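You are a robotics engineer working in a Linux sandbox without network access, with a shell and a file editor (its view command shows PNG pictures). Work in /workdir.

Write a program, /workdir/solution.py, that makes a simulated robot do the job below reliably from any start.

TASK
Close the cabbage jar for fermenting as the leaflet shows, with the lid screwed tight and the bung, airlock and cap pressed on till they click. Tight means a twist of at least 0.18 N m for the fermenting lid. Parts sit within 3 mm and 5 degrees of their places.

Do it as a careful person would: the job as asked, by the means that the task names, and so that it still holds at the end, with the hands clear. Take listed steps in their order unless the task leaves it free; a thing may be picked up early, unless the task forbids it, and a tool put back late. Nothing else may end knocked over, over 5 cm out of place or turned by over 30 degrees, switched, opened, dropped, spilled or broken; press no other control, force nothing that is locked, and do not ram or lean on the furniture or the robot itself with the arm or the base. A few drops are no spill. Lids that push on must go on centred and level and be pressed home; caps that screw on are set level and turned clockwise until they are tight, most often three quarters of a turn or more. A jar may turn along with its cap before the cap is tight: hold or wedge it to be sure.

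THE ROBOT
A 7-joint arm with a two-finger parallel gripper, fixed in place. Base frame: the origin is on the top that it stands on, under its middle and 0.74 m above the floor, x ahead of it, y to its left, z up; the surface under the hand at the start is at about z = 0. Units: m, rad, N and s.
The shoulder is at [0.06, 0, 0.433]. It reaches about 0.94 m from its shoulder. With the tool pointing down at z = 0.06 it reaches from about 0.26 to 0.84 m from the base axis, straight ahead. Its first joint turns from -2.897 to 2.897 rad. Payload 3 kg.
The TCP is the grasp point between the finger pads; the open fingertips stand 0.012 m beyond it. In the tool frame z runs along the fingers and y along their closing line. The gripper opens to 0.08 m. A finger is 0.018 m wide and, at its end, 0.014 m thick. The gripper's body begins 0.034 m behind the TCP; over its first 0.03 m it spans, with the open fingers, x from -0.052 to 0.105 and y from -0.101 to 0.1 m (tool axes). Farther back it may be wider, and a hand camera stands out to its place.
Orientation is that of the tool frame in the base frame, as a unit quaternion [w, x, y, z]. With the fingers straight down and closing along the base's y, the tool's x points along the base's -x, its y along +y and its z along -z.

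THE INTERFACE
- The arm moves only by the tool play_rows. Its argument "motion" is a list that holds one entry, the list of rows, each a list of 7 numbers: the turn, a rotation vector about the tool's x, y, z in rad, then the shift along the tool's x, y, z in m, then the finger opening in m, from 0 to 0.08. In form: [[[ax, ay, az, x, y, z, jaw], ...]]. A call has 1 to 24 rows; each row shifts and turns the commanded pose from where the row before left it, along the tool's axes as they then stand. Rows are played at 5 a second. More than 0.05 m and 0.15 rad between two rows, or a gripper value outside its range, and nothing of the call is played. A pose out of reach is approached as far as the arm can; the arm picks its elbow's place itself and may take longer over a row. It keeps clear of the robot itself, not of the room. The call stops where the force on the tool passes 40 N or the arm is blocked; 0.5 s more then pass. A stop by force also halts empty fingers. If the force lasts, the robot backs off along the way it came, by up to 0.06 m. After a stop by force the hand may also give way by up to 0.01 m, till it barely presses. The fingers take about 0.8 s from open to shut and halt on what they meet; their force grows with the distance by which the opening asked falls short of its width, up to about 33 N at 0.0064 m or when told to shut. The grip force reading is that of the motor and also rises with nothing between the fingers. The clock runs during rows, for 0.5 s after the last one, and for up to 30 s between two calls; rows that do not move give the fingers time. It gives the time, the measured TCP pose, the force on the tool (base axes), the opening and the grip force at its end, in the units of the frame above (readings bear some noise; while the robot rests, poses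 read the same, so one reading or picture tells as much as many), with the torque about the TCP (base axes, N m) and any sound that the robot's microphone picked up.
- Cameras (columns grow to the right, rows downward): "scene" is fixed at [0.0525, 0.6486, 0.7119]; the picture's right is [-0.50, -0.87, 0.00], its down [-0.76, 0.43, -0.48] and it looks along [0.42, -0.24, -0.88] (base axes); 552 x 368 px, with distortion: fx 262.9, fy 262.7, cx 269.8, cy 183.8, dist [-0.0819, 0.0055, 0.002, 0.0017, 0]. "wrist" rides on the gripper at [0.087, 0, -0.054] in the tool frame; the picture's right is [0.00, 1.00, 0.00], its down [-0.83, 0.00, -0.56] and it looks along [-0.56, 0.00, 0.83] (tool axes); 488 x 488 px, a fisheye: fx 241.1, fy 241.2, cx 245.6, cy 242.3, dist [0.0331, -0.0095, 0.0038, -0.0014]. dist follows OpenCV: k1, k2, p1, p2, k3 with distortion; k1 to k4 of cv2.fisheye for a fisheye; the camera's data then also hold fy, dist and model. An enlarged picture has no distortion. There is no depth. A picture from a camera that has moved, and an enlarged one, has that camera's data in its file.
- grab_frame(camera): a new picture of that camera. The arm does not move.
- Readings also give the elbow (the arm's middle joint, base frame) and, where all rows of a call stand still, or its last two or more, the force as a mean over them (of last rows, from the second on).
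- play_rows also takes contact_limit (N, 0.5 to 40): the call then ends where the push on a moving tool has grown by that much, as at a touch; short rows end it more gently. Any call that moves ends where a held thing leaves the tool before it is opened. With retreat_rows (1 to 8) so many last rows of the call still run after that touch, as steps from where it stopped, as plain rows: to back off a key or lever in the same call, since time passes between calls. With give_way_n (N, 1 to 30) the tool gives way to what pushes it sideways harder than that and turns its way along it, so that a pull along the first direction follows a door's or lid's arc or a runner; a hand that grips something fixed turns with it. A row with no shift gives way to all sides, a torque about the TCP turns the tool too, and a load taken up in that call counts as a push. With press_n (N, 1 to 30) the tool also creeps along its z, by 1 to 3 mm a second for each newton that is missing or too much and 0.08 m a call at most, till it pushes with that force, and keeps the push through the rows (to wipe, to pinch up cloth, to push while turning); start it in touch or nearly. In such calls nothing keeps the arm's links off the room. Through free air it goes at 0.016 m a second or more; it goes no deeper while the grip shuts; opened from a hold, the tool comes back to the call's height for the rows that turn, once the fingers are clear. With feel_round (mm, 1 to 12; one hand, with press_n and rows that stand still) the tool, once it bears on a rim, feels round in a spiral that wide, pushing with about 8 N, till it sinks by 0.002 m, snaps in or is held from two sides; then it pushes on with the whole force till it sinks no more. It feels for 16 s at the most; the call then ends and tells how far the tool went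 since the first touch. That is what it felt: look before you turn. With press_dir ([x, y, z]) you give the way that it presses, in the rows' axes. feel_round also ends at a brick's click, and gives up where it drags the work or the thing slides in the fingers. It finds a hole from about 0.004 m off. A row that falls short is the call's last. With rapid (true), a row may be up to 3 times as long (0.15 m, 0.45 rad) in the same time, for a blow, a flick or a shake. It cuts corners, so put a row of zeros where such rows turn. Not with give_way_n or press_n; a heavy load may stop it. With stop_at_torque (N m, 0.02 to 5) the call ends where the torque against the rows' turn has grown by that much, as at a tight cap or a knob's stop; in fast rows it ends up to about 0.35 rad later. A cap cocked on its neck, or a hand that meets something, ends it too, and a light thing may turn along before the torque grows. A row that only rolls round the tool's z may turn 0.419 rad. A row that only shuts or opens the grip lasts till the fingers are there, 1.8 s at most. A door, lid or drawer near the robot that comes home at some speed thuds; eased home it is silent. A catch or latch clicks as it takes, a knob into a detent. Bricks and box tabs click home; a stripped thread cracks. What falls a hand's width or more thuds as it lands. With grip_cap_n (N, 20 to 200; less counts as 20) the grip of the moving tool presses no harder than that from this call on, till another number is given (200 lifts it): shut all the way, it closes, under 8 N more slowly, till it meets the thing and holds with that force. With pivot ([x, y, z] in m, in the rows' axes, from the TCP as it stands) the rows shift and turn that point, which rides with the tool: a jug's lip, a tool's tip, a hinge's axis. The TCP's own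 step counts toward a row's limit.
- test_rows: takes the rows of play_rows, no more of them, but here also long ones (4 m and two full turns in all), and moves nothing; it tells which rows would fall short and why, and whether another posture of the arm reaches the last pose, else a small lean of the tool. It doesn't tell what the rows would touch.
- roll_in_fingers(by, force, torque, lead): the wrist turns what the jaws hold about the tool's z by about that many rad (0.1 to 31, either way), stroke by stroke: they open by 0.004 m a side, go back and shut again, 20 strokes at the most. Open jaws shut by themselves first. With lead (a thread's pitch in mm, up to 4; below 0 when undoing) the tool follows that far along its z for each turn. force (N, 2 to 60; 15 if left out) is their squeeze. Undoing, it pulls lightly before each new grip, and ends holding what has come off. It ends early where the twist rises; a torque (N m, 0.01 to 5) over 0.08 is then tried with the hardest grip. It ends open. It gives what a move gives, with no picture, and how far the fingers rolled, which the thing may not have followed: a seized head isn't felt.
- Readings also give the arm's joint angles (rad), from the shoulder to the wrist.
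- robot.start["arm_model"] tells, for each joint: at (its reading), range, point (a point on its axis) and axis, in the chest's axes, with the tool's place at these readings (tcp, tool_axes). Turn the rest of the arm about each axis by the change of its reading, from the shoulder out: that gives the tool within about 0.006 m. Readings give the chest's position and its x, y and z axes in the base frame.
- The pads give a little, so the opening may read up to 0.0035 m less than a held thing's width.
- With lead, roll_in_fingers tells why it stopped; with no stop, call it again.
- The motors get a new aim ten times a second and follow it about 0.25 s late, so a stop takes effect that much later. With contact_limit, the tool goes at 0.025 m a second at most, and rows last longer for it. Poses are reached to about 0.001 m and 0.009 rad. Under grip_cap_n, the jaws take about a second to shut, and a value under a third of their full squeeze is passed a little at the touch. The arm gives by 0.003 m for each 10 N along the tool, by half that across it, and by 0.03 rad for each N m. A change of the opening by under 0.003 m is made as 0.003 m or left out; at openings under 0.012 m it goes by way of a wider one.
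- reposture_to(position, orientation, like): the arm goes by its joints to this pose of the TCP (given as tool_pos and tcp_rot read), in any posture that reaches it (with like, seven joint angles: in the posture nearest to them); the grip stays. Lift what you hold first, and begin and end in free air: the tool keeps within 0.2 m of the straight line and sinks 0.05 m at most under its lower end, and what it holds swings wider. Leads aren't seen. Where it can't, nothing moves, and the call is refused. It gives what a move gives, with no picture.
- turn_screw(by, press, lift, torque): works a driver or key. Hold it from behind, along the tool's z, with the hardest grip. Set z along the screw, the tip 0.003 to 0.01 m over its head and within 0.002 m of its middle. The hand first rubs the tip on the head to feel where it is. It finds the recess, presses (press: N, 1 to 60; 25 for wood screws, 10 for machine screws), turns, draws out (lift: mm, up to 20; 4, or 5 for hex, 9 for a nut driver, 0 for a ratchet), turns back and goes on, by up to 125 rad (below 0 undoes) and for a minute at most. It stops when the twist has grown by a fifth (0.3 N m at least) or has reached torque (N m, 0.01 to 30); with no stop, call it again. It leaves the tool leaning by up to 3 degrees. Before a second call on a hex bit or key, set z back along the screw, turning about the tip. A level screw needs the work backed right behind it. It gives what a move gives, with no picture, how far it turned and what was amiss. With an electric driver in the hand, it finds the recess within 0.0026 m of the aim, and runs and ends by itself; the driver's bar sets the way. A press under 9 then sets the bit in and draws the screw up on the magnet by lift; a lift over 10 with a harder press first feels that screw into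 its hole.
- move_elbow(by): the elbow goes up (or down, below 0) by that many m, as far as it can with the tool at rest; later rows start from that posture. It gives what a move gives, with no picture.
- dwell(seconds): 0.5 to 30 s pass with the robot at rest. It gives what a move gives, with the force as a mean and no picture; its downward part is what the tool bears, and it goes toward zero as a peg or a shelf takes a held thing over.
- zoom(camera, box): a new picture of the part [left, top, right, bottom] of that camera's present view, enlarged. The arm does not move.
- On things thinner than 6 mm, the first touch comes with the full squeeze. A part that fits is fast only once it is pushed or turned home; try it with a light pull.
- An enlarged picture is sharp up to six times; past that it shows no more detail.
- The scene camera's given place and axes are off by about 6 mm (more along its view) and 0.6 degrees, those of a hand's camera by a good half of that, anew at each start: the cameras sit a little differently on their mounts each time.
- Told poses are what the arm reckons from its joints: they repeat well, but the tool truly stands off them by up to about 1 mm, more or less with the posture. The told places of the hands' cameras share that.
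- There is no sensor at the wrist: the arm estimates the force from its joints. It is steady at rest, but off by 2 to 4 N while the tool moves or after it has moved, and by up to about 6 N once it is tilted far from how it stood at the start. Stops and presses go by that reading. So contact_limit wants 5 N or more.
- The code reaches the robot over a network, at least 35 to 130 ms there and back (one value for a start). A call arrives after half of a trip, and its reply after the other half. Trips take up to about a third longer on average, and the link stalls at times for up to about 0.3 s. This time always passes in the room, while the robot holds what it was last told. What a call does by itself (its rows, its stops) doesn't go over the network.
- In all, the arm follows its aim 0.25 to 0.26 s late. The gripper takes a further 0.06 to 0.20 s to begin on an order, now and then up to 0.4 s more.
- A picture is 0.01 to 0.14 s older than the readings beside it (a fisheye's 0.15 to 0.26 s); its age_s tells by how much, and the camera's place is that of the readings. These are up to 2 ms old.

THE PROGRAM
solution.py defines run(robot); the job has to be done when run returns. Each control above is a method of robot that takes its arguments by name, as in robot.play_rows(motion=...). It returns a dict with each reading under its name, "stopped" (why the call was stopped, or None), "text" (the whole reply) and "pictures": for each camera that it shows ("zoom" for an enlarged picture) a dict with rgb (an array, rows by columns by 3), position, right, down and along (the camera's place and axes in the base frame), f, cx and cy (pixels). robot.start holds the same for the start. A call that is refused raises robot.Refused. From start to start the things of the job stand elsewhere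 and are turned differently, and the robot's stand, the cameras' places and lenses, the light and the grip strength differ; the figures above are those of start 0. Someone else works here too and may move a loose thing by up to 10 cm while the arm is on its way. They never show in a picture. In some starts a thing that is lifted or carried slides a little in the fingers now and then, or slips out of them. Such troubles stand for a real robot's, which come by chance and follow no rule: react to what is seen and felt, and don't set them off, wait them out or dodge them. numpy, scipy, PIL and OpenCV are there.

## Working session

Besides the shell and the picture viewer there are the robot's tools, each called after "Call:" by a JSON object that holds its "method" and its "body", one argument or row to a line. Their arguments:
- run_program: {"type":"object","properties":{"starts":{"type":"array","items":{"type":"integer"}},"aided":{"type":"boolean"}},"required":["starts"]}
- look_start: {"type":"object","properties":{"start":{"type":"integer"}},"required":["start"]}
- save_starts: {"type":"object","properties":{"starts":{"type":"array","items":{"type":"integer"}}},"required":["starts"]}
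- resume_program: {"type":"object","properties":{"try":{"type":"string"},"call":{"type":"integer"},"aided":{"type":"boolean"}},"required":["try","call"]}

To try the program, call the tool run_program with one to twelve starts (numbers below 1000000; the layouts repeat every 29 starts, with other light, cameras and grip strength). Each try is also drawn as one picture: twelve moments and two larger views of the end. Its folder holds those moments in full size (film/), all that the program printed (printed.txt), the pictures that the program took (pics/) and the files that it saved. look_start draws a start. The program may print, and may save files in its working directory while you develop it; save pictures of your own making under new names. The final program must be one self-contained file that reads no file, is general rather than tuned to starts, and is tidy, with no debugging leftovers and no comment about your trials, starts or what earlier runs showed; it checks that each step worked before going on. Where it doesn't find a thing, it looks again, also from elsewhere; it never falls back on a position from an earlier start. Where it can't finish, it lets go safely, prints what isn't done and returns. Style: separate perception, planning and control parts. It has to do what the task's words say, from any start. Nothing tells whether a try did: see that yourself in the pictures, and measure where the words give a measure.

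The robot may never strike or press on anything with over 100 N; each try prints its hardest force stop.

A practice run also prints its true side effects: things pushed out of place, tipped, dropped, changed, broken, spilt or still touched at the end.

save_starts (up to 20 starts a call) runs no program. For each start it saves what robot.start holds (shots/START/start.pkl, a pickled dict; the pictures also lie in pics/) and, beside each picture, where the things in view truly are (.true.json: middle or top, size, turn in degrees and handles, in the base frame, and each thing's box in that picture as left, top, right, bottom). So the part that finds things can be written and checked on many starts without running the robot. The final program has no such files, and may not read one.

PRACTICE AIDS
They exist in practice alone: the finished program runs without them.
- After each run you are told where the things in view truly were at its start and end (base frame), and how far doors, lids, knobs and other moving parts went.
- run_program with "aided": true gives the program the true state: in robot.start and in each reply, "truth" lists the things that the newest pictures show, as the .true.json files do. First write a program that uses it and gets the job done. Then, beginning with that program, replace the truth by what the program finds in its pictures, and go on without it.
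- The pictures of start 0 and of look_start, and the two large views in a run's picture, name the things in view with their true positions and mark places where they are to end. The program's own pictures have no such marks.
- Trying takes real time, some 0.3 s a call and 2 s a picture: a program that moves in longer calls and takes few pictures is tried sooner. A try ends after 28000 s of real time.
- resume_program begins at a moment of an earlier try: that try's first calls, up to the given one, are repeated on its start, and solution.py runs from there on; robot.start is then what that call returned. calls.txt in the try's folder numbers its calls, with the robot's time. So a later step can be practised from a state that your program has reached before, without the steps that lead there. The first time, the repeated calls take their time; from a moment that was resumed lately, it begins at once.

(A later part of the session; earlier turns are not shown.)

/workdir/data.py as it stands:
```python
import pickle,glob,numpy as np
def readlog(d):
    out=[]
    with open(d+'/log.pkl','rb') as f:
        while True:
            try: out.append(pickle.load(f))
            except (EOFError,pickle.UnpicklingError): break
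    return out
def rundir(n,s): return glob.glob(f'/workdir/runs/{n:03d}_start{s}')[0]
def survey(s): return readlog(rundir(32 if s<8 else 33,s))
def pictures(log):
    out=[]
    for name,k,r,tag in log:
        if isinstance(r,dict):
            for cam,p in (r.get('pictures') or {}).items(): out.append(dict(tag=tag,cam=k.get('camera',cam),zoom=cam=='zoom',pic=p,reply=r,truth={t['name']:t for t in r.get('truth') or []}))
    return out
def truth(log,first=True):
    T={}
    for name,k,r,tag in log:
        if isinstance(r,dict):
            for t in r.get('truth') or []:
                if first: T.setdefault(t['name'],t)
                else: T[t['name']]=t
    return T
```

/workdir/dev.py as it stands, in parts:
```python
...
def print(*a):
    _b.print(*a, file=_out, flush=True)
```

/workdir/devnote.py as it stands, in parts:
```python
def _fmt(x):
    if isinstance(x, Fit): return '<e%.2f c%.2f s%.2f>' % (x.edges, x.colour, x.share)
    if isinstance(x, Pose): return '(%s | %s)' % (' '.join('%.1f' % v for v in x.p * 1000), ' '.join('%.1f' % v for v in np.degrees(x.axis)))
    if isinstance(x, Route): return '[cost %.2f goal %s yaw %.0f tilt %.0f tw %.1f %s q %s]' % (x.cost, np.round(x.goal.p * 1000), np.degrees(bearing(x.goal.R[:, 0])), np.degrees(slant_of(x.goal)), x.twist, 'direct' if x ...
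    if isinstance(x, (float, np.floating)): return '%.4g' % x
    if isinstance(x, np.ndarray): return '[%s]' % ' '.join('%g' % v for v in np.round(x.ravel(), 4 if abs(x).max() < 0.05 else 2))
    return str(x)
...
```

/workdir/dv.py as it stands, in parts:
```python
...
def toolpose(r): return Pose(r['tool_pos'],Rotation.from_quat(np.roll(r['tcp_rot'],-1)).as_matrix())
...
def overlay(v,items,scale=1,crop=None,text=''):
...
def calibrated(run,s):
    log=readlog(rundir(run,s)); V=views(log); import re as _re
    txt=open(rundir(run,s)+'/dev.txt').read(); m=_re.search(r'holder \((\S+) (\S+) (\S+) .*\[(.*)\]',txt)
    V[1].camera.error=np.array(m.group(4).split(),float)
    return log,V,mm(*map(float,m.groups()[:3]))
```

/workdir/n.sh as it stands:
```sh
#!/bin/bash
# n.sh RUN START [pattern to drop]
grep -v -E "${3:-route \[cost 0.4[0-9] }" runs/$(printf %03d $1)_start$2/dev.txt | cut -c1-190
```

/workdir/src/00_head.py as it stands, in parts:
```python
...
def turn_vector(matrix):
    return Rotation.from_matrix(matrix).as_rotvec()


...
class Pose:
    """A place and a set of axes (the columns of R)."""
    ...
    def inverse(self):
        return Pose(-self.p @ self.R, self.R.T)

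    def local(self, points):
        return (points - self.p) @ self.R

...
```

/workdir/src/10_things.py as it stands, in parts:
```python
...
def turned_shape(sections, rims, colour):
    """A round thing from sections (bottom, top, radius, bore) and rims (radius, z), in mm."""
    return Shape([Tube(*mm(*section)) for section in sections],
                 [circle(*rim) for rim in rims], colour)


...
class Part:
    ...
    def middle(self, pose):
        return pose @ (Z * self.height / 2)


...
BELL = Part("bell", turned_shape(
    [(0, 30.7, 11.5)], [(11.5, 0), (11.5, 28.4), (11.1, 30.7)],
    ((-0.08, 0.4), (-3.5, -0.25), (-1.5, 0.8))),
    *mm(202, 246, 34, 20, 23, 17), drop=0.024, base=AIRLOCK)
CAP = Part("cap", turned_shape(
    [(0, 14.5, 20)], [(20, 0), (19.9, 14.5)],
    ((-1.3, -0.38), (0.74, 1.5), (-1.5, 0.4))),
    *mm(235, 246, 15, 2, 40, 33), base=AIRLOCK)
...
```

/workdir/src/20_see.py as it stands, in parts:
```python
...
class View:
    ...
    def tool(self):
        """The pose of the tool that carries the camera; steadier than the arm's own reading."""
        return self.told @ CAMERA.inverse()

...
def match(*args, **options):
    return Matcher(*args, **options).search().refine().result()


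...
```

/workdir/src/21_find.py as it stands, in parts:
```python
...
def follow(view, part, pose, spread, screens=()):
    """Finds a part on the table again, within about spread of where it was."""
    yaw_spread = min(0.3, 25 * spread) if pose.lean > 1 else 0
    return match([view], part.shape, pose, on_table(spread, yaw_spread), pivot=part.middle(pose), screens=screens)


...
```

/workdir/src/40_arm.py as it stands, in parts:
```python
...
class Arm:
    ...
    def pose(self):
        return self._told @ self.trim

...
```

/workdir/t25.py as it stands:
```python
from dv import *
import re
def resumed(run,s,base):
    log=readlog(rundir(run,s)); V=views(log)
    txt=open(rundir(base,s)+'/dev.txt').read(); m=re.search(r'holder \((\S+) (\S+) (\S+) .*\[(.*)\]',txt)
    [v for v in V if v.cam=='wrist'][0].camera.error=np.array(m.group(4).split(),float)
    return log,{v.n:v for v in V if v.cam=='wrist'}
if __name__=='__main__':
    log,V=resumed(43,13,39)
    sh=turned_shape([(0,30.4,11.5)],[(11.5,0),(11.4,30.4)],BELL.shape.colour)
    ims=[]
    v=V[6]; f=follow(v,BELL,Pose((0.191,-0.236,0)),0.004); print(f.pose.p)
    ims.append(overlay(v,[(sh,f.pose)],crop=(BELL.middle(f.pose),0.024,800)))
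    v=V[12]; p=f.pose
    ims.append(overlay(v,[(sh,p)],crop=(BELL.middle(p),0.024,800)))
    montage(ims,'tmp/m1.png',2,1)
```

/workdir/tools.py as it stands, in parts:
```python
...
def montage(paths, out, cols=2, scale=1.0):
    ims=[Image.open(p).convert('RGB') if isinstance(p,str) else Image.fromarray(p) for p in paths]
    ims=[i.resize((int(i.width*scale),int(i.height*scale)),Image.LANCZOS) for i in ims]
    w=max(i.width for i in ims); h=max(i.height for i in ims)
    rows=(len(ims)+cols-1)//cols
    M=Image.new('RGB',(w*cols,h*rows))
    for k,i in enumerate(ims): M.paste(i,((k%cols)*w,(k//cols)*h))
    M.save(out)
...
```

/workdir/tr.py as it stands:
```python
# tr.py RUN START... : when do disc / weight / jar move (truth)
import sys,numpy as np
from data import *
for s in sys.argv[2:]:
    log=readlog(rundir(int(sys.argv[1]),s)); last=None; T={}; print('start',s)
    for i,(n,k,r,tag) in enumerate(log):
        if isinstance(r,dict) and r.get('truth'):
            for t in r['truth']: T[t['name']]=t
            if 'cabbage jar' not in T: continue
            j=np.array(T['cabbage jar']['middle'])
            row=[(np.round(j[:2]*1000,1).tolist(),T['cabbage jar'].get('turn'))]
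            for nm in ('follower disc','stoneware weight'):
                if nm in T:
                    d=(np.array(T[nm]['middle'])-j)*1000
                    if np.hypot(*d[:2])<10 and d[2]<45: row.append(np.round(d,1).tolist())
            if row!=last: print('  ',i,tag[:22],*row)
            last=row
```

```bash
cd /workdir; sed -i "s/'middle'/'centre'/g; s/get('turn')/get('yaw')/" tr.py; python tr.py 39 13 14 0 9 | cut -c1-130 | head -90; python tr.py 42 14; python tr.py 44 14
```

```text
start 13
   4 route [cost 0.42 goal  ([360.0, -255.0], -180.0)
   50 at mouth [0.78 0.02 55 ([360.0, -255.0], -180.0) [0.0, -1.0, 41.0]
   86 at mouth [-0.32 -0.05  ([360.0, -255.0], -180.0) [0.0, -1.0, 41.0] [0.0, -1.0, 40.0]
   87 lowered [0.08 0.25 -0. ([360.0, -255.0], -180.0) [0.0, -1.0, 40.0] [0.0, -1.0, 40.0]
   154 at mouth [0.11 -0.09 2 ([360.0, -255.0], -180.0) [0.0, 0.0, 40.0] [0.0, 0.0, 40.0]
   155 lowered [-0.19 0.11 7. ([361.0, -255.0], 179.0) [0.0, 0.0, 41.0] [0.0, 0.0, 40.0]
   156 lowered [-0.19 0.11 7. ([361.0, -255.0], 179.0) [0.0, -1.0, 41.0] [0.0, 0.0, 40.0]
   157 twist 2.499 ([361.0, -254.0], 179.0) [0.0, -1.0, 40.0] [0.0, -1.0, 40.0]
   160 twist 2.499 ([361.0, -254.0], 179.0) [0.0, -1.0, 40.0] [-1.0, -1.0, 40.0]
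   161 twist 2.499 ([361.0, -255.0], 179.0) [0.0, -1.0, 40.0] [-1.0, -1.0, 40.0]
   162 twist 2.499 ([361.0, -255.0], 179.0) [-1.0, -1.0, 41.0] [-1.0, -1.0, 40.0]
   163 twist 2.493 ([361.0, -255.0], 179.0) [0.0, -1.0, 40.0] [-1.0, 0.0, 40.0]
   166 twist 2.493 ([360.0, -255.0], 179.0) [-1.0, -2.0, 41.0] [-1.0, -1.0, 40.0]
   167 twist 2.493 ([360.0, -255.0], 179.0) [-1.0, -2.0, 40.0] [-1.0, -1.0, 40.0]
   173 twist 2.496 ([360.0, -255.0], 178.0) [-1.0, -2.0, 40.0] [-1.0, -2.0, 40.0]
   174 twist 2.076 ([360.0, -255.0], 179.0) [-1.0, -2.0, 40.0] [-1.0, -2.0, 40.0]
   177 twist 2.076 ([360.0, -255.0], 179.0) [-1.0, -2.0, 40.0] [-1.0, -1.0, 40.0]
   178 twist 2.076 ([360.0, -255.0], 177.0) [0.0, -1.0, 40.0] [-1.0, -1.0, 40.0]
   179 twist 0.03059 ([360.0, -255.0], 177.0) [0.0, -1.0, 40.0] [0.0, -1.0, 40.0]
   213 lowered [0.14 0.47 7.8 ([360.0, -255.0], 177.0) [0.0, -1.0, 40.0] [-1.0, -1.0, 40.0]
   221 at mouth [-0.02 -0.24  ([360.0, -255.0], 177.0) [0.0, -1.0, 40.0] [0.0, -1.0, 40.0]
   222 lowered [0.58 -0.64 7. ([360.0, -255.0], 177.0) [0.0, -1.0, 40.0] [-1.0, -1.0, 40.0]
   223 lowered [0.77 -0.54 7. ([360.0, -255.0], 177.0) [0.0, -1.0, 40.0] [0.0, -1.0, 40.0]
   230 at mouth [0.29 0.31 11 ([360.0, -254.0], 177.0) [0.0, -2.0, 40.0] [0.0, -2.0, 40.0]
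   231 lowered [0.49 0.51 8.5 ([360.0, -254.0], 177.0) [1.0, -2.0, 40.0] [0.0, -2.0, 40.0]
   239 at mouth [-0.13 -0.2 1 ([360.0, -255.0], 178.0) [0.0, -1.0, 40.0] [0.0, -1.0, 40.0]
   243 pressed 15 ([360.0, -255.0], 177.0) [0.0, -1.0, 40.0] [0.0, -1.0, 40.0]
   244 turned 1.522 ([360.0, -255.0], 177.0) [0.0, -2.0, 40.0] [0.0, -2.0, 40.0]
   247 turned 0.6743 ([360.0, -255.0], 177.0) [-1.0, -2.0, 41.0] [-1.0, -2.0, 40.0]
   248 turned 0.3978 ([360.0, -255.0], 177.0) [-2.0, -2.0, 40.0] [-2.0, -2.0, 40.0]
   250 turned 0.1157 ([360.0, -255.0], 178.0) [-1.0, -2.0, 40.0] [-1.0, -2.0, 40.0]
   252 turned 0.1157 ([360.0, -255.0], 178.0) [-2.0, -2.0, 40.0] [-2.0, -2.0, 40.0]
   253 turned 0.1157 ([360.0, -255.0], 177.0) [-2.0, -2.0, 40.0] [-2.0, -2.0, 40.0]
   254 turned 1.53 ([360.0, -255.0], 177.0) [-2.0, -3.0, 40.0] [-2.0, -3.0, 40.0]
   260 turned 0.6863 ([360.0, -255.0], 177.0) [-3.0, -3.0, 40.0] [-3.0, -3.0, 40.0]
   263 turned 0.1299 ([359.0, -254.0], 179.0) [-4.0, -5.0, 40.0] [-4.0, -4.0, 40.0]
   265 turned 0.1299 ([360.0, -254.0], 179.0) [-2.0, -5.0, 40.0] [-3.0, -5.0, 40.0]
   267 turned 1.524 ([360.0, -255.0], 178.0) [-2.0, -5.0, 40.0] [-2.0, -5.0, 40.0]
   268 turned 1.242 ([360.0, -255.0], 178.0) [-3.0, -5.0, 40.0] [-3.0, -5.0, 40.0]
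   290 pressed 15 ([360.0, -255.0], 177.0) [0.0, 3.0, 40.0] [-1.0, 4.0, 40.0]
   370 pressed 10 ([361.0, -255.0], 177.0) [-1.0, 3.0, 40.0] [-1.0, 4.0, 40.0]
start 14
   0  ([506.0, 145.0], -135.0)
   50 at mouth [0.08 1.2 54. ([506.0, 145.0], -135.0) [0.0, 0.0, 41.0]
   84 at mouth [-0.15 0 49.4 ([506.0, 145.0], -135.0) [0.0, 0.0, 41.0] [-1.0, 0.0, 40.0]
   85 lowered [0.05 0 0.16] ([506.0, 145.0], -135.0) [0.0, 0.0, 40.0] [-1.0, 0.0, 40.0]
   167 lowered [-0.39 -0.02 8 ([506.0, 145.0], -135.0) [0.0, 0.0, 41.0] [0.0, 0.0, 40.0]
   169 twist 2.504 ([506.0, 145.0], -135.0) [0.0, 0.0, 40.0] [-1.0, 0.0, 40.0]
   173 twist 2.504 ([506.0, 145.0], -135.0) [0.0, 0.0, 41.0] [0.0, 0.0, 40.0]
   174 twist 2.504 ([506.0, 145.0], -136.0) [0.0, 1.0, 40.0] [-1.0, 0.0, 40.0]
   175 twist 2.493 ([506.0, 145.0], -136.0) [0.0, 1.0, 40.0] [-1.0, 1.0, 40.0]
   178 twist 2.493 ([506.0, 145.0], -136.0) [0.0, 1.0, 40.0] [-1.0, 0.0, 40.0]
   179 twist 2.493 ([506.0, 145.0], -136.0) [0.0, 0.0, 40.0] [-1.0, 0.0, 40.0]
   185 twist 2.498 ([506.0, 145.0], -134.0) [0.0, 0.0, 40.0] [0.0, 0.0, 40.0]
   186 twist 2.077 ([506.0, 145.0], -134.0) [1.0, 1.0, 40.0] [0.0, 0.0, 40.0]
   190 twist 2.077 ([506.0, 146.0], -136.0) [0.0, 0.0, 40.0] [-1.0, 0.0, 40.0]
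   242 at mouth [0.06 -0.39 1 ([506.0, 146.0], -136.0) [0.0, 0.0, 40.0] [0.0, 0.0, 40.0]
   251 at mouth [-0.07 0.21 1 ([506.0, 146.0], -136.0) [0.0, 0.0, 40.0] [-1.0, 0.0, 40.0]
   260 at mouth [-0.01 0.32 1 ([505.0, 146.0], -136.0) [1.0, 0.0, 41.0] [0.0, 0.0, 40.0]
   261 lowered [0.59 0.12 5.5 ([506.0, 146.0], -136.0) [0.0, 0.0, 40.0] [0.0, 0.0, 40.0]
   262 lowered [0.89 0.22 5.3 ([506.0, 146.0], -136.0) [0.0, 0.0, 40.0] [-1.0, 0.0, 40.0]
   269 at mouth [0.17 0.31 11 ([506.0, 145.0], -136.0) [0.0, 0.0, 40.0] [0.0, 0.0, 40.0]
   278 at mouth [0.53 -0.52 1 ([506.0, 145.0], -136.0) [0.0, 0.0, 40.0] [-1.0, 0.0, 40.0]
   305 at mouth [0.49 -0.14 1 ([505.0, 145.0], -136.0) [1.0, 0.0, 40.0] [0.0, 0.0, 40.0]
   307 lowered [1.39 -0.04 4. ([505.0, 145.0], -136.0) [1.0, 0.0, 40.0] [-1.0, 0.0, 40.0]
   361 at mouth [0.04 0.13 12 ([505.0, 145.0], -135.0) [0.0, 0.0, 40.0] [-1.0, 0.0, 40.0]
   370 at mouth [-0 -0.06 12. ([505.0, 145.0], -135.0) [0.0, 1.0, 40.0] [-1.0, 0.0, 40.0]
   372 lowered [0.6 0.53 4.47 ([505.0, 145.0], -135.0) [0.0, 0.0, 40.0] [-1.0, 0.0, 40.0]
   379 at mouth [-0.22 0.76 1 ([505.0, 145.0], -135.0) [0.0, 0.0, 40.0] [-2.0, 0.0, 40.0]
   388 at mouth [-0.14 -0.05  ([506.0, 144.0], -135.0) [-1.0, 1.0, 40.0] [-2.0, 0.0, 40.0]
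   390 lowered [0.36 0.75 3.7 ([506.0, 144.0], -135.0) [-1.0, 0.0, 40.0] [-2.0, 0.0, 40.0]
   398 lowered [0.45 -0.93 7. ([506.0, 144.0], -135.0) [-1.0, 1.0, 40.0] [-2.0, 0.0, 40.0]
start 0
   0  ([255.0, 460.0], -90.0)
   64 at mouth [-0.41 -0.11  ([255.0, 460.0], -90.0) [1.0, -1.0, 41.0]
   122 at mouth [-0.41 -0.54  ([255.0, 460.0], -90.0) [1.0, -1.0, 41.0] [1.0, -1.0, 41.0]
   123 lowered [0.29 0.06 0.4 ([255.0, 460.0], -90.0) [0.0, -1.0, 40.0] [1.0, -2.0, 40.0]
   192 lowered [0.13 0.46 7.7 ([256.0, 460.0], -90.0) [0.0, -1.0, 41.0] [0.0, -2.0, 40.0]
   193 lowered [0.13 0.46 7.7 ([256.0, 460.0], -90.0) [0.0, -1.0, 40.0] [0.0, -2.0, 40.0]
   197 twist 2.505 ([256.0, 460.0], -90.0) [0.0, -2.0, 41.0] [0.0, -2.0, 40.0]
   198 twist 2.505 ([256.0, 460.0], -91.0) [0.0, -1.0, 40.0] [0.0, -2.0, 40.0]
   204 twist 2.502 ([256.0, 460.0], -91.0) [0.0, -2.0, 40.0] [0.0, -2.0, 40.0]
   210 twist 2.496 ([255.0, 460.0], -95.0) [0.0, -1.0, 40.0] [1.0, -2.0, 40.0]
   285 at mouth [0.74 0.57 12 ([255.0, 460.0], -95.0) [0.0, -1.0, 41.0] [1.0, -2.0, 40.0]
   286 lowered [-0.06 0.67 7. ([255.0, 460.0], -95.0) [1.0, -1.0, 40.0] [1.0, -2.0, 40.0]
   294 at mouth [-0.11 0.05 1 ([255.0, 460.0], -95.0) [0.0, -1.0, 40.0] [1.0, -2.0, 40.0]
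   295 lowered [-1.01 0.75 7. ([255.0, 460.0], -95.0) [1.0, -1.0, 40.0] [1.0, -2.0, 40.0]
   296 lowered [-1.01 0.75 7. ([255.0, 460.0], -95.0) [0.0, -1.0, 40.0] [1.0, -2.0, 40.0]
   312 at mouth [0.38 -0.19 1 ([255.0, 460.0], -95.0) [1.0, -1.0, 40.0] [1.0, -2.0, 40.0]
start 14
   0  ([506.0, 146.0], -136.0) [0.0, 0.0, 40.0] [-1.0, 0.0, 40.0]
   26 in hand bung ([506.0, 145.0], -136.0) [0.0, 1.0, 40.0] [0.0, 1.0, 40.0]
   27 lowered [0.66 -0.06 8. ([506.0, 146.0], -138.0) [0.0, -1.0, 40.0] [0.0, -2.0, 40.0]
   28 turned 0.1476 ([506.0, 145.0], -138.0) [1.0, -1.0, 40.0] [1.0, -1.0, 40.0]
   30 turned 0.1511 ([506.0, 145.0], -140.0) [4.0, -1.0, 40.0] [3.0, -1.0, 40.0]
   36 turned 0.1504 ([505.0, 145.0], -138.0) [3.0, -1.0, 40.0] [1.0, -1.0, 40.0]
   44 pressed 20 ([505.0, 145.0], -138.0) [3.0, -1.0, 40.0] [2.0, -1.0, 40.0]
start 14
   0  ([506.0, 146.0], -136.0) [0.0, 0.0, 40.0] [-1.0, 0.0, 40.0]
   28 lowered [-0.32 -0.12 8 ([506.0, 146.0], -136.0) [0.0, 0.0, 40.0] [0.0, 0.0, 40.0]
   32 turned 0.2867 ([506.0, 145.0], -138.0) [1.0, 1.0, 40.0] [0.0, 0.0, 40.0]
```

```bash
cd /workdir; cat > tr2.py <<'EOF'
# tr2.py RUN START lo-hi names... : truth per call
import sys,numpy as np
from data import *
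log=readlog(rundir(int(sys.argv[1]),sys.argv[2])); lo,hi=map(int,sys.argv[3].split('-'))
for i,(n,k,r,tag) in enumerate(log):
    if lo<=i<=hi and isinstance(r,dict) and r.get('truth') and 'tool_pos' in r:
        T={t['name'].split()[-1]:t for t in r['truth']}
        from scipy.spatial.transform import Rotation
        R=Rotation.from_quat(np.roll(r['tcp_rot'],-1)).as_matrix()
        print(i,n[:4],k.get('press_n',''),'z%.1f yaw%.0f o%.1f'%(r['tool_pos'][2]*1000,np.degrees(np.arctan2(R[1,0],R[0,0])),r['opening']*1000),*['%s %s y%.0f t%s'%(nm,[int(round(x*1000)) for x in T[nm]['centre']],T[nm]['yaw'],T[nm]['tilt']) for nm in sys.argv[4:] if nm in T],r.get('heard') or '')
EOF
python tr2.py 44 14 25-35 bung lid jar disc; echo; python tr2.py 42 14 25-44 bung lid jar disc; echo; python tr2.py 39 13 286-292 bung lid jar disc; echo;  python tr2.py 37 13 244-253 bung lid jar disc; echo; python tr2.py 37 14 230-237 bung lid jar disc
```

```text
25 play  z200.0 yaw-135 o24.1 bung [506, 145, 185] y-180 t0 lid [506, 146, 151] y103 t0 jar [506, 146, 79] y-136 t0 disc [506, 146, 119] y-60 t0 
26 play  z196.6 yaw-135 o24.1 bung [505, 146, 182] y-179 t2 lid [506, 146, 151] y103 t0 jar [506, 146, 79] y-136 t0 disc [506, 146, 119] y-60 t0 
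27 play  z196.6 yaw-135 o24.1 bung [505, 146, 182] y-179 t2 lid [506, 146, 151] y103 t0 jar [506, 146, 79] y-136 t0 disc [506, 146, 119] y-60 t0 
28 play 10 z196.1 yaw-135 o24.1 bung [506, 146, 181] y-179 t2 lid [506, 146, 151] y103 t0 jar [506, 146, 79] y-136 t0 disc [506, 146, 119] y-61 t0 
29 play 15 z194.8 yaw-135 o24.1 bung [506, 146, 180] y-179 t1 lid [506, 146, 151] y103 t0 jar [506, 146, 79] y-136 t0 disc [506, 146, 119] y-61 t0 
30 play 20 z194.1 yaw-135 o24.1 bung [506, 146, 180] y-179 t3 lid [506, 146, 151] y103 t0 jar [506, 146, 79] y-136 t0 disc [506, 146, 119] y-61 t0 
31 play 12 z192.9 yaw-152 o22.7 bung [506, 146, 180] y-173 t3 lid [506, 146, 151] y103 t0 jar [506, 146, 79] y-136 t0 disc [506, 146, 119] y-61 t0 
32 play 12 z190.4 yaw-167 o23.0 bung [506, 145, 173] y177 t1 lid [506, 145, 151] y101 t0 jar [506, 145, 79] y-138 t0 disc [507, 146, 119] y-63 t0 snap
33 play  z190.3 yaw-167 o36.7 bung [506, 145, 173] y179 t0 lid [506, 145, 151] y101 t0 jar [506, 145, 79] y-138 t0 disc [507, 146, 119] y-63 t0 
34 play  z208.1 yaw-168 o36.7 bung [506, 145, 173] y179 t0 lid [506, 145, 151] y101 t0 jar [506, 145, 79] y-138 t0 disc [507, 146, 119] y-63 t0 
35 play  z354.8 yaw-167 o36.7 bung [506, 145, 173] y179 t0 lid [506, 145, 151] y101 t0 jar [506, 145, 79] y-138 t0 disc [507, 146, 119] y-63 t0 

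25 play  z199.6 yaw-135 o24.1 bung [506, 145, 185] y-180 t0 lid [506, 146, 151] y103 t0 jar [506, 146, 79] y-136 t0 disc [506, 146, 119] y-60 t0 
26 play  z196.8 yaw-135 o24.1 bung [506, 145, 182] y-180 t1 lid [506, 145, 151] y103 t0 jar [506, 145, 79] y-136 t0 disc [506, 146, 119] y-61 t0 
27 play 7 z195.7 yaw-144 o23.8 bung [506, 145, 181] y177 t1 lid [506, 146, 151] y102 t0 jar [506, 146, 79] y-138 t0 disc [506, 145, 119] y-61 t0 
28 play 7 z195.4 yaw-152 o23.4 bung [506, 145, 181] y176 t0 lid [506, 145, 151] y101 t0 jar [506, 145, 79] y-138 t0 disc [507, 144, 119] y-61 t0 
29 play 7 z194.8 yaw-161 o22.3 bung [506, 145, 181] y176 t0 lid [506, 145, 151] y101 t0 jar [506, 145, 79] y-138 t0 disc [507, 144, 119] y-61 t0 
30 play 7 z193.7 yaw-169 o22.3 bung [505, 145, 173] y167 t0 lid [506, 145, 151] y99 t0 jar [506, 145, 79] y-140 t0 disc [510, 144, 119] y-66 t0 
31 play 7 z193.5 yaw-178 o22.3 bung [505, 145, 173] y159 t0 lid [506, 145, 151] y99 t0 jar [506, 145, 79] y-140 t0 disc [510, 144, 119] y-66 t0 
32 play 7 z193.4 yaw173 o22.3 bung [506, 145, 173] y150 t0 lid [506, 145, 151] y99 t0 jar [506, 145, 79] y-140 t0 disc [510, 144, 119] y-66 t0 
33 play 7 z193.5 yaw165 o22.3 bung [505, 144, 173] y142 t0 lid [506, 145, 151] y99 t0 jar [506, 145, 79] y-140 t0 disc [510, 144, 119] y-66 t0 
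34 play 7 z193.4 yaw156 o22.3 bung [505, 144, 173] y133 t0 lid [506, 145, 151] y99 t0 jar [506, 145, 79] y-140 t0 disc [510, 144, 119] y-66 t0 
35 play 7 z193.4 yaw148 o22.3 bung [505, 145, 173] y125 t0 lid [506, 145, 151] y99 t0 jar [506, 145, 79] y-140 t0 disc [510, 144, 119] y-66 t0 
36 play 7 z192.5 yaw139 o22.3 bung [505, 145, 174] y113 t2 lid [505, 145, 151] y101 t0 jar [505, 145, 79] y-138 t0 disc [508, 144, 119] y-63 t0 snap
37 play 7 z192.2 yaw130 o22.3 bung [505, 145, 174] y106 t1 lid [505, 145, 151] y101 t0 jar [505, 145, 79] y-138 t0 disc [508, 144, 119] y-63 t0 
38 play 7 z192.0 yaw122 o22.3 bung [505, 145, 173] y98 t0 lid [505, 145, 151] y101 t0 jar [505, 145, 79] y-138 t0 disc [508, 144, 119] y-63 t0 
39 dwel  z192.0 yaw122 o22.3 bung [505, 145, 173] y98 t0 lid [505, 145, 151] y101 t0 jar [505, 145, 79] y-138 t0 disc [508, 144, 119] y-63 t0 
41 play 10 z192.0 yaw122 o22.3 bung [505, 145, 173] y98 t0 lid [505, 145, 151] y101 t0 jar [505, 145, 79] y-138 t0 disc [508, 144, 119] y-63 t0 
42 play 15 z191.8 yaw122 o22.3 bung [505, 145, 173] y98 t0 lid [505, 145, 151] y101 t0 jar [505, 145, 79] y-138 t0 disc [508, 144, 119] y-63 t0 
43 play 20 z191.5 yaw122 o22.3 bung [505, 145, 173] y98 t0 lid [505, 145, 151] y101 t0 jar [505, 145, 79] y-138 t0 disc [508, 144, 119] y-63 t0 
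44 play 25 z190.4 yaw122 o22.3 bung [505, 145, 173] y99 t0 lid [505, 145, 151] y101 t0 jar [505, 145, 79] y-138 t0 disc [508, 144, 119] y-63 t0 

286 play  z187.9 yaw-105 o24.3 bung [361, -255, 173] y-159 t0 lid [360, -255, 151] y-13 t0 jar [360, -255, 79] y178 t0 disc [357, -260, 119] y103 t0 
287 play  z187.9 yaw-105 o23.6 bung [361, -255, 173] y-159 t0 lid [360, -255, 151] y-13 t0 jar [360, -255, 79] y178 t0 disc [357, -260, 119] y103 t0 
288 play 10 z187.9 yaw-105 o23.6 bung [361, -255, 173] y-159 t0 lid [360, -255, 151] y-13 t0 jar [360, -255, 79] y178 t0 disc [357, -260, 119] y103 t0 
289 play 15 z187.9 yaw-105 o23.6 bung [361, -255, 173] y-159 t0 lid [360, -255, 151] y-13 t0 jar [360, -255, 79] y178 t0 disc [357, -260, 119] y103 t0 
290 play 9 z187.9 yaw-121 o22.4 bung [360, -255, 173] y170 t1 lid [360, -255, 151] y-13 t0 jar [360, -255, 79] y177 t0 disc [360, -252, 119] y100 t0 snap
291 play  z187.8 yaw-121 o37.2 bung [360, -255, 173] y170 t1 lid [360, -255, 151] y-13 t0 jar [360, -255, 79] y177 t0 disc [360, -252, 119] y100 t0 
292 play  z230.2 yaw-121 o37.2 bung [360, -255, 173] y170 t1 lid [360, -255, 151] y-13 t0 jar [360, -255, 79] y177 t0 disc [360, -252, 119] y100 t0 

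244 play  z199.2 yaw-105 o24.3 bung [361, -256, 185] y84 t0 lid [360, -255, 151] y17 t0 jar [360, -255, 79] y175 t0 disc [360, -255, 119] y101 t0 
245 play  z187.6 yaw-105 o24.3 bung [360, -255, 173] y84 t1 lid [360, -255, 151] y17 t0 jar [360, -255, 79] y175 t0 disc [360, -255, 119] y101 t0 
246 play 10 z185.5 yaw-105 o24.3 bung [360, -255, 173] y85 t0 lid [360, -255, 151] y17 t0 jar [360, -255, 79] y175 t0 disc [360, -255, 119] y101 t0 
247 play 15 z184.2 yaw-105 o24.3 bung [360, -255, 173] y85 t0 lid [360, -255, 151] y17 t0 jar [360, -255, 79] y175 t0 disc [360, -256, 119] y101 t0 
248 play 9 z184.2 yaw-121 o23.9 bung [360, -255, 173] y71 t0 lid [360, -255, 151] y17 t0 jar [360, -255, 79] y175 t0 disc [360, -255, 119] y101 t0 
249 play 9 z184.2 yaw-137 o23.9 bung [360, -255, 173] y56 t0 lid [360, -255, 151] y17 t0 jar [360, -255, 79] y175 t0 disc [360, -255, 119] y101 t0 
250 play 9 z184.0 yaw-153 o23.9 bung [360, -255, 173] y40 t0 lid [360, -255, 151] y17 t0 jar [360, -255, 79] y175 t0 disc [360, -255, 119] y101 t0 
251 play 9 z184.0 yaw-169 o24.3 bung [360, -255, 173] y19 t0 lid [360, -255, 151] y17 t0 jar [360, -255, 79] y175 t0 disc [360, -255, 119] y101 t0 snap
252 play  z184.0 yaw-169 o37.2 bung [360, -255, 173] y19 t0 lid [360, -255, 151] y17 t0 jar [360, -255, 79] y175 t0 disc [360, -255, 119] y101 t0 
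253 play  z208.9 yaw-169 o37.2 bung [360, -255, 173] y19 t0 lid [360, -255, 151] y17 t0 jar [360, -255, 79] y175 t0 disc [360, -255, 119] y101 t0 

230 play  z200.2 yaw-135 o24.5 bung [506, 144, 185] y-179 t0 lid [506, 145, 151] y-126 t0 jar [506, 145, 79] y-140 t0 disc [506, 144, 119] y-64 t0 
231 play  z188.4 yaw-135 o24.5 bung [506, 145, 173] y-180 t0 lid [506, 145, 151] y-126 t0 jar [506, 145, 79] y-140 t0 disc [506, 144, 119] y-64 t0 
232 play 10 z188.3 yaw-135 o24.5 bung [506, 145, 173] y-180 t0 lid [506, 145, 151] y-126 t0 jar [506, 145, 79] y-140 t0 disc [506, 144, 119] y-64 t0 
233 play 15 z186.2 yaw-135 o24.5 bung [506, 145, 173] y-180 t0 lid [506, 145, 151] y-126 t0 jar [506, 145, 79] y-140 t0 disc [506, 144, 119] y-64 t0 
234 play 9 z185.3 yaw-151 o24.5 bung [506, 145, 173] y167 t0 lid [506, 145, 151] y-126 t0 jar [506, 145, 79] y-140 t0 disc [506, 144, 119] y-64 t0 
235 play 9 z184.5 yaw-167 o24.1 bung [506, 145, 173] y141 t0 lid [506, 145, 151] y-125 t0 jar [506, 145, 79] y-140 t0 disc [507, 144, 119] y-64 t0 snap
236 play  z184.5 yaw-167 o37.1 bung [506, 145, 173] y141 t0 lid [506, 145, 151] y-125 t0 jar [506, 145, 79] y-140 t0 disc [507, 144, 119] y-64 t0 
237 play  z210.2 yaw-167 o37.1 bung [506, 145, 173] y141 t0 lid [506, 145, 151] y-125 t0 jar [506, 145, 79] y-140 t0 disc [507, 144, 119] y-64 t0 
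```

```bash
cd /workdir; cat > tr3.py <<'EOF'
import glob,numpy as np
from data import *
for d in sorted(glob.glob('runs/0*')):
    try: log=readlog(d)
    except Exception as e: continue
    for i,e in enumerate(log):
        r=e[2]
        if isinstance(r,dict) and r.get('heard') and ('snap' in str(r['heard']) or 'pop' in str(r['heard'])) and i:
            def T(j):
                return {t['name'].split()[-1]:t for t in (log[j][2].get('truth') or [])} if isinstance(log[j][2],dict) else {}
            a,b=T(i-1),T(i); z=r['tool_pos'][2]
            nm,base=('bung','lid') if z<0.2 else ('airlock','bung') if z<0.243 else ('cap','airlock')
            f=lambda t:'%4.0f z%d'%((t[nm]['yaw']-t[base]['yaw'])%360,round(t[nm]['centre'][2]*1000)) if nm in t and base in t else '?'
            g=lambda t:[int(round(x*1000)) for x in t['disc']['centre'][:2]] if 'disc' in t else '?'
            print(d[5:],i,nm,r['heard'],e[1].get('press_n'),'tw' if 'stop_at_torque' in e[1] else 'fr' if 'feel_round' in e[1] else '',f(a),'->',f(b),g(a),g(b))
EOF
python tr3.py
```

```text
037_start13 251 bung snap 9 tw   23 z173 ->    2 z173 [360, -255] [360, -255]
037_start13 330 airlock snap 20   304 z207 ->  304 z206 [360, -255] [360, -255]
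037_start14 235 bung snap 9 tw  293 z173 ->  266 z173 [506, 144] [507, 144]
037_start14 315 airlock snap 20   244 z207 ->  244 z206 [507, 144] [507, 144]
039_start13 290 bung snap 9 tw  214 z173 ->  183 z173 [357, -260] [360, -252]
039_start13 371 airlock snap 20   159 z207 ->  159 z206 [360, -252] [360, -252]
042_start14 36 bung snap 7 tw   26 z173 ->   12 z174 [510, 144] [508, 144]
044_start14 32 bung snap 12 tw   84 z180 ->   76 z173 [506, 146] [507, 146]
044_start14 113 airlock snap 20   198 z207 ->  198 z206 [507, 146] [507, 146]
044_start14 185 cap snap 20   255 z243 ->  255 z243 [507, 146] [507, 146]
```

```bash
cd /workdir; cat > tr4.py <<'EOF'
import glob,numpy as np
from data import *
for d in sorted(glob.glob('runs/0*')):
    try: log=readlog(d)
    except Exception as e: continue
    out=[]
    for i,e in enumerate(log):
        r=e[2]
        if isinstance(r,dict) and len(e)>1 and isinstance(e[1],dict) and ('contact_limit' in e[1] or 'press_n' in e[1]) and r.get('truth') and 0.18<r['tool_pos'][2]<0.205:
            T={t['name'].split()[-1]:t for t in r['truth']}
            if 'bung' in T and 'lid' in T and T['bung']['centre'][2]>0.17:
                b,l=T['bung'],T['lid']
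                s='%d:%.0f(%.0f) z%d t%s'%(i,(b['yaw']-l['yaw'])%90,(b['yaw']-l['yaw'])%30,round(b['centre'][2]*1000),b['tilt'])
                if not out or out[-1].split(':')[1]!=s.split(':')[1]: out.append(s)
                if b['centre'][2]<0.175: break
    if out: print(d[5:],' | '.join(out[:16]))
EOF
python tr4.py
```

```text
037_start13 245:67(7) z173 t1
037_start14 231:36(6) z173 t0
039_start0 249:85(25) z182 t8 | 250:85(25) z181 t9 | 258:87(27) z180 t4 | 259:88(28) z180 t1 | 267:3(3) z181 t1 | 268:4(4) z180 t3 | 276:8(8) z182 t5 | 277:9(9) z182 t5 | 285:11(11) z184 t3 | 286:11(11) z182 t4 | 294:6(6) z181 t1 | 295:8(8) z182 t1 | 303:10(10) z182 t2 | 312:10(10) z185 t15 | 321:11(11) z185 t11 | 330:10(10) z186 t1
039_start13 212:9(9) z182 t1 | 213:13(13) z182 t0 | 221:15(15) z182 t2 | 222:15(15) z182 t3 | 230:12(12) z183 t1 | 231:19(19) z183 t4 | 239:8(8) z183 t13 | 241:8(8) z183 t12 | 243:83(23) z183 t12 | 244:68(8) z183 t12 | 245:52(22) z183 t12 | 246:36(6) z183 t12 | 247:20(20) z183 t12 | 248:5(5) z183 t12 | 253:0(0) z181 t18 | 254:74(14) z181 t18
039_start14 224:78(18) z182 t0 | 233:78(18) z182 t1 | 242:80(20) z181 t2 | 251:82(22) z181 t8 | 252:83(23) z181 t6 | 260:85(25) z179 t1 | 269:9(9) z182 t1 | 270:9(9) z181 t1 | 278:8(8) z181 t2 | 287:9(9) z181 t4 | 296:9(9) z181 t1 | 297:9(9) z180 t1 | 305:8(8) z180 t2 | 306:8(8) z180 t1 | 343:8(8) z181 t2 | 344:8(8) z181 t3
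039_start9 252:3(3) z182 t2 | 261:3(3) z184 t4 | 262:3(3) z181 t3 | 270:2(2) z182 t2 | 271:4(4) z182 t4 | 279:4(4) z182 t2 | 288:3(3) z182 t0 | 289:3(3) z181 t0 | 297:4(4) z182 t6 | 298:4(4) z181 t5 | 306:3(3) z185 t6 | 315:4(4) z185 t0 | 324:3(3) z185 t0
040_start14 40:78(18) z181 t1 | 46:78(18) z181 t0 | 49:78(18) z180 t0 | 52:81(21) z179 t2
042_start14 26:77(17) z182 t1 | 27:75(15) z181 t1 | 28:75(15) z181 t0 | 30:68(8) z173 t0
044_start14 26:78(18) z182 t2 | 28:78(18) z181 t2 | 29:78(18) z180 t1 | 30:78(18) z180 t3 | 31:84(24) z180 t3 | 32:76(16) z173 t1
```

```bash
cd /workdir; for s in 0 9 14; do echo == $s; ./n.sh 39 $s | grep -v -E "lowered|at mouth" | tail -12; done; cat src/30_kin.py
```

```text
== 0
  . 289 in hand bung <e0.74 c0.78 s0.78> shift [1.45 0.23 -3.08] turn [-1.18 -0.76 -0.28]
  . 298 in hand bung <e0.75 c0.84 s0.75> shift [0.04 -0.07 -0.96] turn [0.62 0.06 0.16]
  . 307 in hand bung <e0.83 c0.87 s0.73> shift [-0.77 -0.01 -0.98] turn [0.03 -2.42 0.01]
  . 316 in hand bung <e0.47 c0.69 s0.77> shift [-1.28 -0.01 -5.28] turn [-0.03 -4.69 -0.01]
  . 325 in hand bung <e0.85 c0.72 s0.82> shift [-1.95 0.2 -1.71] turn [-0.48 -10.85 -0.24]
bung: the bung does not go on
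bung: the hand finds no clear way
bung: the hand finds no clear way
bung: the hand finds no clear way
bung: the hand finds no clear way
Stopped: the bung could not be put on. Not done: bung, airlock, bell, cap.
  . 333 cpu 34.4
== 9
  . 292 in hand bung <e0.74 c0.92 s0.73> shift [-0.16 -0.05 -2.4] turn [0.09 -1.39 0.01]
  . 301 in hand bung <e0.73 c0.93 s0.74> shift [-1.66 -0.09 -1.78] turn [0.11 4.03 0.02]
  . 310 in hand bung <e0.69 c0.65 s0.84> shift [0.39 0 -4.59] turn [0.15 -6.48 0.02]
  . 319 in hand bung <e0.60 c0.81 s0.84> shift [-0.19 -0.02 0.07] turn [0.06 -0.13 0.01]
  . 328 in hand bung <e0.65 c0.84 s0.84> shift [-0.06 -0 0.04] turn [-0.0078 -0.025 -0.001]
bung: the bung does not go on
bung: the hand finds no clear way
bung: the hand finds no clear way
bung: the hand finds no clear way
bung: the hand finds no clear way
Stopped: the bung could not be put on. Not done: bung, airlock, bell, cap.
  . 336 cpu 33.72
== 14
  . 374 in hand bung <e0.71 c0.88 s0.77> shift [0.85 0.02 -1.79] turn [-0.08 1.74 0]
  . 383 in hand bung <e0.71 c0.84 s0.76> shift [-0.73 -0.06 -1.26] turn [0.09 4.26 -0]
  . 392 in hand bung <e0.73 c0.89 s0.76> shift [0.13 0.02 -2.67] turn [0.04 0.88 -0.01]
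  . 401 in hand bung <e0.58 c0.85 s0.77> shift [-0.72 -0.74 -0.7] turn [1.07 0.6 -0.1]
  . 410 in hand bung <e0.64 c0.90 s0.76> shift [0.55 -0.11 -0.06] turn [1.13 0.59 -0.17]
  . 419 in hand bung <e0.78 c0.85 s0.79> shift [0.17 -0.1 0] turn [0.72 -0.4 -0.1]
bung: the bung does not go on
bung: the hand finds no clear way
bung: the hand finds no clear way
bung: the hand finds no clear way
Stopped: the bung could not be put on. Not done: bung, airlock, bell, cap.
  . 427 cpu 36.97


# ======================================================================================
# Planning
# ======================================================================================

class Kinematics:
    """Forward and inverse kinematics from the arm model, for many postures at once."""

    JOINT_MARGIN = 0.06

    def __init__(self, start):
        model = start["arm_model"]
        chest = Pose(start["chest position"], np.transpose(start["chest axes"]))
        self.rest = np.array(model["at"])
        self.low, self.high = np.transpose(model["range"])
        self.points = chest @ np.array(model["point"])
        self.axes = unit(np.array(model["axis"]) @ chest.R.T)
        tool_axes = Rotation.from_matrix(np.transpose(model["tool_axes"])).as_matrix()
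        self.tool = chest @ Pose(model["tcp"], tool_axes)
        self.cross = np.array([np.cross(np.eye(3), axis) for axis in self.axes])
        self.foot = flat(self.points[0])

    def chain(self, q):
        """Joint places (n, 7, 3), joint axes (n, 7, 3), TCP places and tool axes."""
        q = np.atleast_2d(q)
        R = np.broadcast_to(np.eye(3), (len(q), 3, 3))
        shift = np.zeros((len(q), 3))
        places, axes = [], []
        for j, K in enumerate(self.cross):
            place = shift + R @ self.points[j]
            places.append(place)
            axes.append(R @ self.axes[j])
            angle = (q[:, j] - self.rest[j])[:, None, None]
            R = R @ (np.eye(3) + np.sin(angle) * K + (1 - np.cos(angle)) * (K @ K))
            shift = place - R @ self.points[j]
        return np.stack(places, 1), np.stack(axes, 1), shift + R @ self.tool.p, R @ self.tool.R

    def pose(self, q):
        _, _, p, R = self.chain(q)
        return Pose(p[0], R[0])

    def solve(self, p, R, seed, rounds=40):
        """Postures near the seeds that reach the poses (p, R), and which of them do."""
        low, high = self.low + self.JOINT_MARGIN, self.high - self.JOINT_MARGIN
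        q = np.clip(np.atleast_2d(seed), low, high)
        p, R = np.broadcast_to(p, (len(q), 3)), np.broadcast_to(R, (len(q), 3, 3))
        reached = np.zeros(len(q), bool)
        for _ in range(rounds):
            todo = np.flatnonzero(~reached)
            if not len(todo):
                break
            places, axes, tcp, tool = self.chain(q[todo])
            error = np.c_[p[todo] - tcp, 0.3 * turn_vector(R[todo] @ tool.transpose(0, 2, 1))]
            reached[todo] = norm(error) < 3e-4
            columns = np.concatenate([np.cross(axes, tcp[:, None] - places), 0.3 * axes], 2)
            for _ in range(2):
                normal = columns.transpose(0, 2, 1) @ columns + 2e-4 * np.eye(6)
                step = (columns @ np.linalg.solve(normal, error[..., None]))[..., 0]
                stuck = ((q[todo] <= low) & (step < 0)) | ((q[todo] >= high) & (step > 0))
                if not stuck.any():
                    break
                columns = columns * ~stuck[..., None]
            step *= np.minimum(1, 0.4 / np.maximum(abs(step).max(1), 1e-9))[:, None]
            q[todo] = np.clip(q[todo] + step, low, high)
        return q, reached

    def seeds(self, p, R, swivel=0.0):
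        """Elbow-up postures from which to solve for the poses; swivel leans the elbow."""
        p, R = np.atleast_2d(p), np.reshape(R, (-1, 3, 3))
        wrist = p - 0.2 * R[:, :, 2] - self.foot
        reach = norm(flat(wrist))
        q = np.zeros((len(p), 7))
        q[:, 0] = bearing(wrist) - swivel
        q[:, 1] = np.interp(reach, (0.2, 0.5, 0.8), (-0.3, 0.4, 1.1))
        q[:, 2] = swivel
        q[:, 3] = np.interp(reach, (0.2, 0.5, 0.8), (2.8, 2.1, 0.8))
        q[:, 5] = np.interp(reach, (0.2, 0.5, 0.8), (0.3, 0.7, 1.2))
        left = self.chain(q)[3].transpose(0, 2, 1) @ R
        roll = np.arctan2(left[:, 1, 0] - left[:, 0, 1], left[:, 0, 0] + left[:, 1, 1])
        middle = (self.low[6] + self.high[6]) / 2
        q[:, 6] = middle + wrap(roll - middle)
        return q

    @staticmethod
    def facing_forward(path):
        """The same arm shapes with the shoulder turned half round, if it ends facing backwards."""
        if abs(path[-1, 2]) < np.pi / 2:
            return path
        twin = path * (1, -1, 1, 1, 1, 1, 1)
        twin[:, [0, 2]] -= np.pi * np.sign(path[-1, [0, 2]])
        return twin

    def slack(self, q):
        """How far the nearest joint is from its limit."""
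        return np.minimum(q - self.low, self.high - q).min(-1)
```

```bash
cd /workdir; cat > t27.py <<'EOF'
from t25 import *
log,V=resumed(44,14,39)
print([t['size'] for t in log[194][2]['truth'] if 'cap' in t['name'] or 'bell' in t['name']])
ims=[]
for rims in ([(20,0),(19.9,14.5)],[(20,0),(20,12),(19.6,14.7)],[(20,0),(20,12.4),(19.6,14.7)]):
  CAP.shape=turned_shape([(0,14.7,20)],rims,CAP.shape.colour); print(rims)
  v=V[164]; f=follow(v,CAP,Pose((0.375,-0.122,0)),0.004); hold=f.pose.inverse()@toolpose(log[168][2])
  v=V[176]; tool=v.tool
  g=match([v],CAP.shape,tool@hold.inverse(),(0.003,0.0005,0.003,0.01,0.08,0.01),axes=tool.R,pivot=tool.p)
  print('e%.2f'%f.edges,f.pose.p*1000,'e%.2f %s %.1f'%(g.edges,np.round((tool.local(g.pose.p)-hold.inverse().p)*1000,1),np.degrees(turn_vector(tool.R.T@g.pose.R@hold.R))[1]))
  h=match([V[191],V[194]],CAP.shape,Pose((0.5066,0.145,0.235)),(0.0012,0.0012,0.0012,0.02,0.02,0)); print(S._fmt(h),S._fmt(h.pose))
ims+=[overlay(V[164],[(CAP.shape,f.pose)],crop=(CAP.middle(f.pose),0.026,600)),overlay(V[176],[(CAP.shape,g.pose)],crop=(CAP.middle(g.pose),0.028,600))]
log2,V2,_=calibrated(39,13); V2={v.n:v for v in V2}
for sh in (BELL.shape,turned_shape([(28,30.7,11.3)],[(11.2,30.7)],BELL.shape.colour),turned_shape([(10,30.7,11.5)],[(11.2,30.7)],BELL.shape.colour)):
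  for vs,p in (([V[153],V[156]],(0.5066,0.145,0.202)),([V2[411],V2[414]],(0.3615,-0.2555,0.202)),([V[119],V[122]],(0.5066,0.145,0.202))):
    h=match(vs,sh,Pose(p),(0.0015,0.0015,0.0012,0.01,0.01,0)); print(S._fmt(h),S._fmt(h.pose))
  print()
h=match([V[153],V[156]],sh,Pose((0.5066,0.145,0.202)),(0.0015,0.0015,0.0012,0.01,0.01,0))
ims+=[overlay(V[153],[(sh,h.pose)],crop=(BELL.middle(h.pose),0.028,600))]
montage(ims,'tmp/m1.png',3,1)
EOF
python t27.py
```

```text
[[0.023, 0.023, 0.031], [0.04, 0.04, 0.015]]
[(20, 0), (19.9, 14.5)]
e0.99 [ 375.38058857 -122.18375254    0.        ] e0.85 [-0.3  0.9 -0.6] -0.5
<e0.77 c0.77 s1.00> (507.6 145.4 235.6 | 0.3 -0.1 57.3)
[(20, 0), (20, 12), (19.6, 14.7)]
e0.81 [ 375.42558884 -122.21027712    0.        ] e0.85 [-0.4  0.8 -0.5] -0.8
<e0.82 c0.80 s1.00> (507.6 145.4 235.6 | 0.4 0.1 57.3)
[(20, 0), (20, 12.4), (19.6, 14.7)]
e0.86 [ 375.47566315 -122.27873317    0.        ] e0.75 [ 0.1  0.9 -1. ] 0.6
<e0.84 c0.80 s1.00> (507.6 145.4 235.5 | 0.5 -0.2 57.3)
<e0.53 c0.29 s1.00> (507.6 145.2 202.4 | -0.3 -0.4 57.3)
<e0.61 c0.38 s1.00> (360.1 -253.0 202.5 | 0.2 -0.7 57.3)
<e0.30 c0.00 s1.00> (506.7 145.0 202.2 | 0.2 -0.0 57.3)

<e0.66 c0.52 s1.00> (507.0 145.0 202.6 | 0.2 -0.0 57.3)
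<e0.60 c0.66 s1.00> (360.3 -253.5 202.2 | -0.4 -0.2 57.3)
<e0.40 c0.00 s1.00> (507.1 144.5 200.9 | 0.1 -0.1 57.3)

<e0.56 c0.45 s1.00> (507.0 145.0 202.6 | 0.2 -0.0 57.3)
<e0.60 c0.58 s1.00> (360.1 -253.2 202.2 | -0.0 -0.4 57.3)
<e0.28 c0.00 s1.00> (506.4 144.9 202.4 | 0.1 -0.0 57.3)
```

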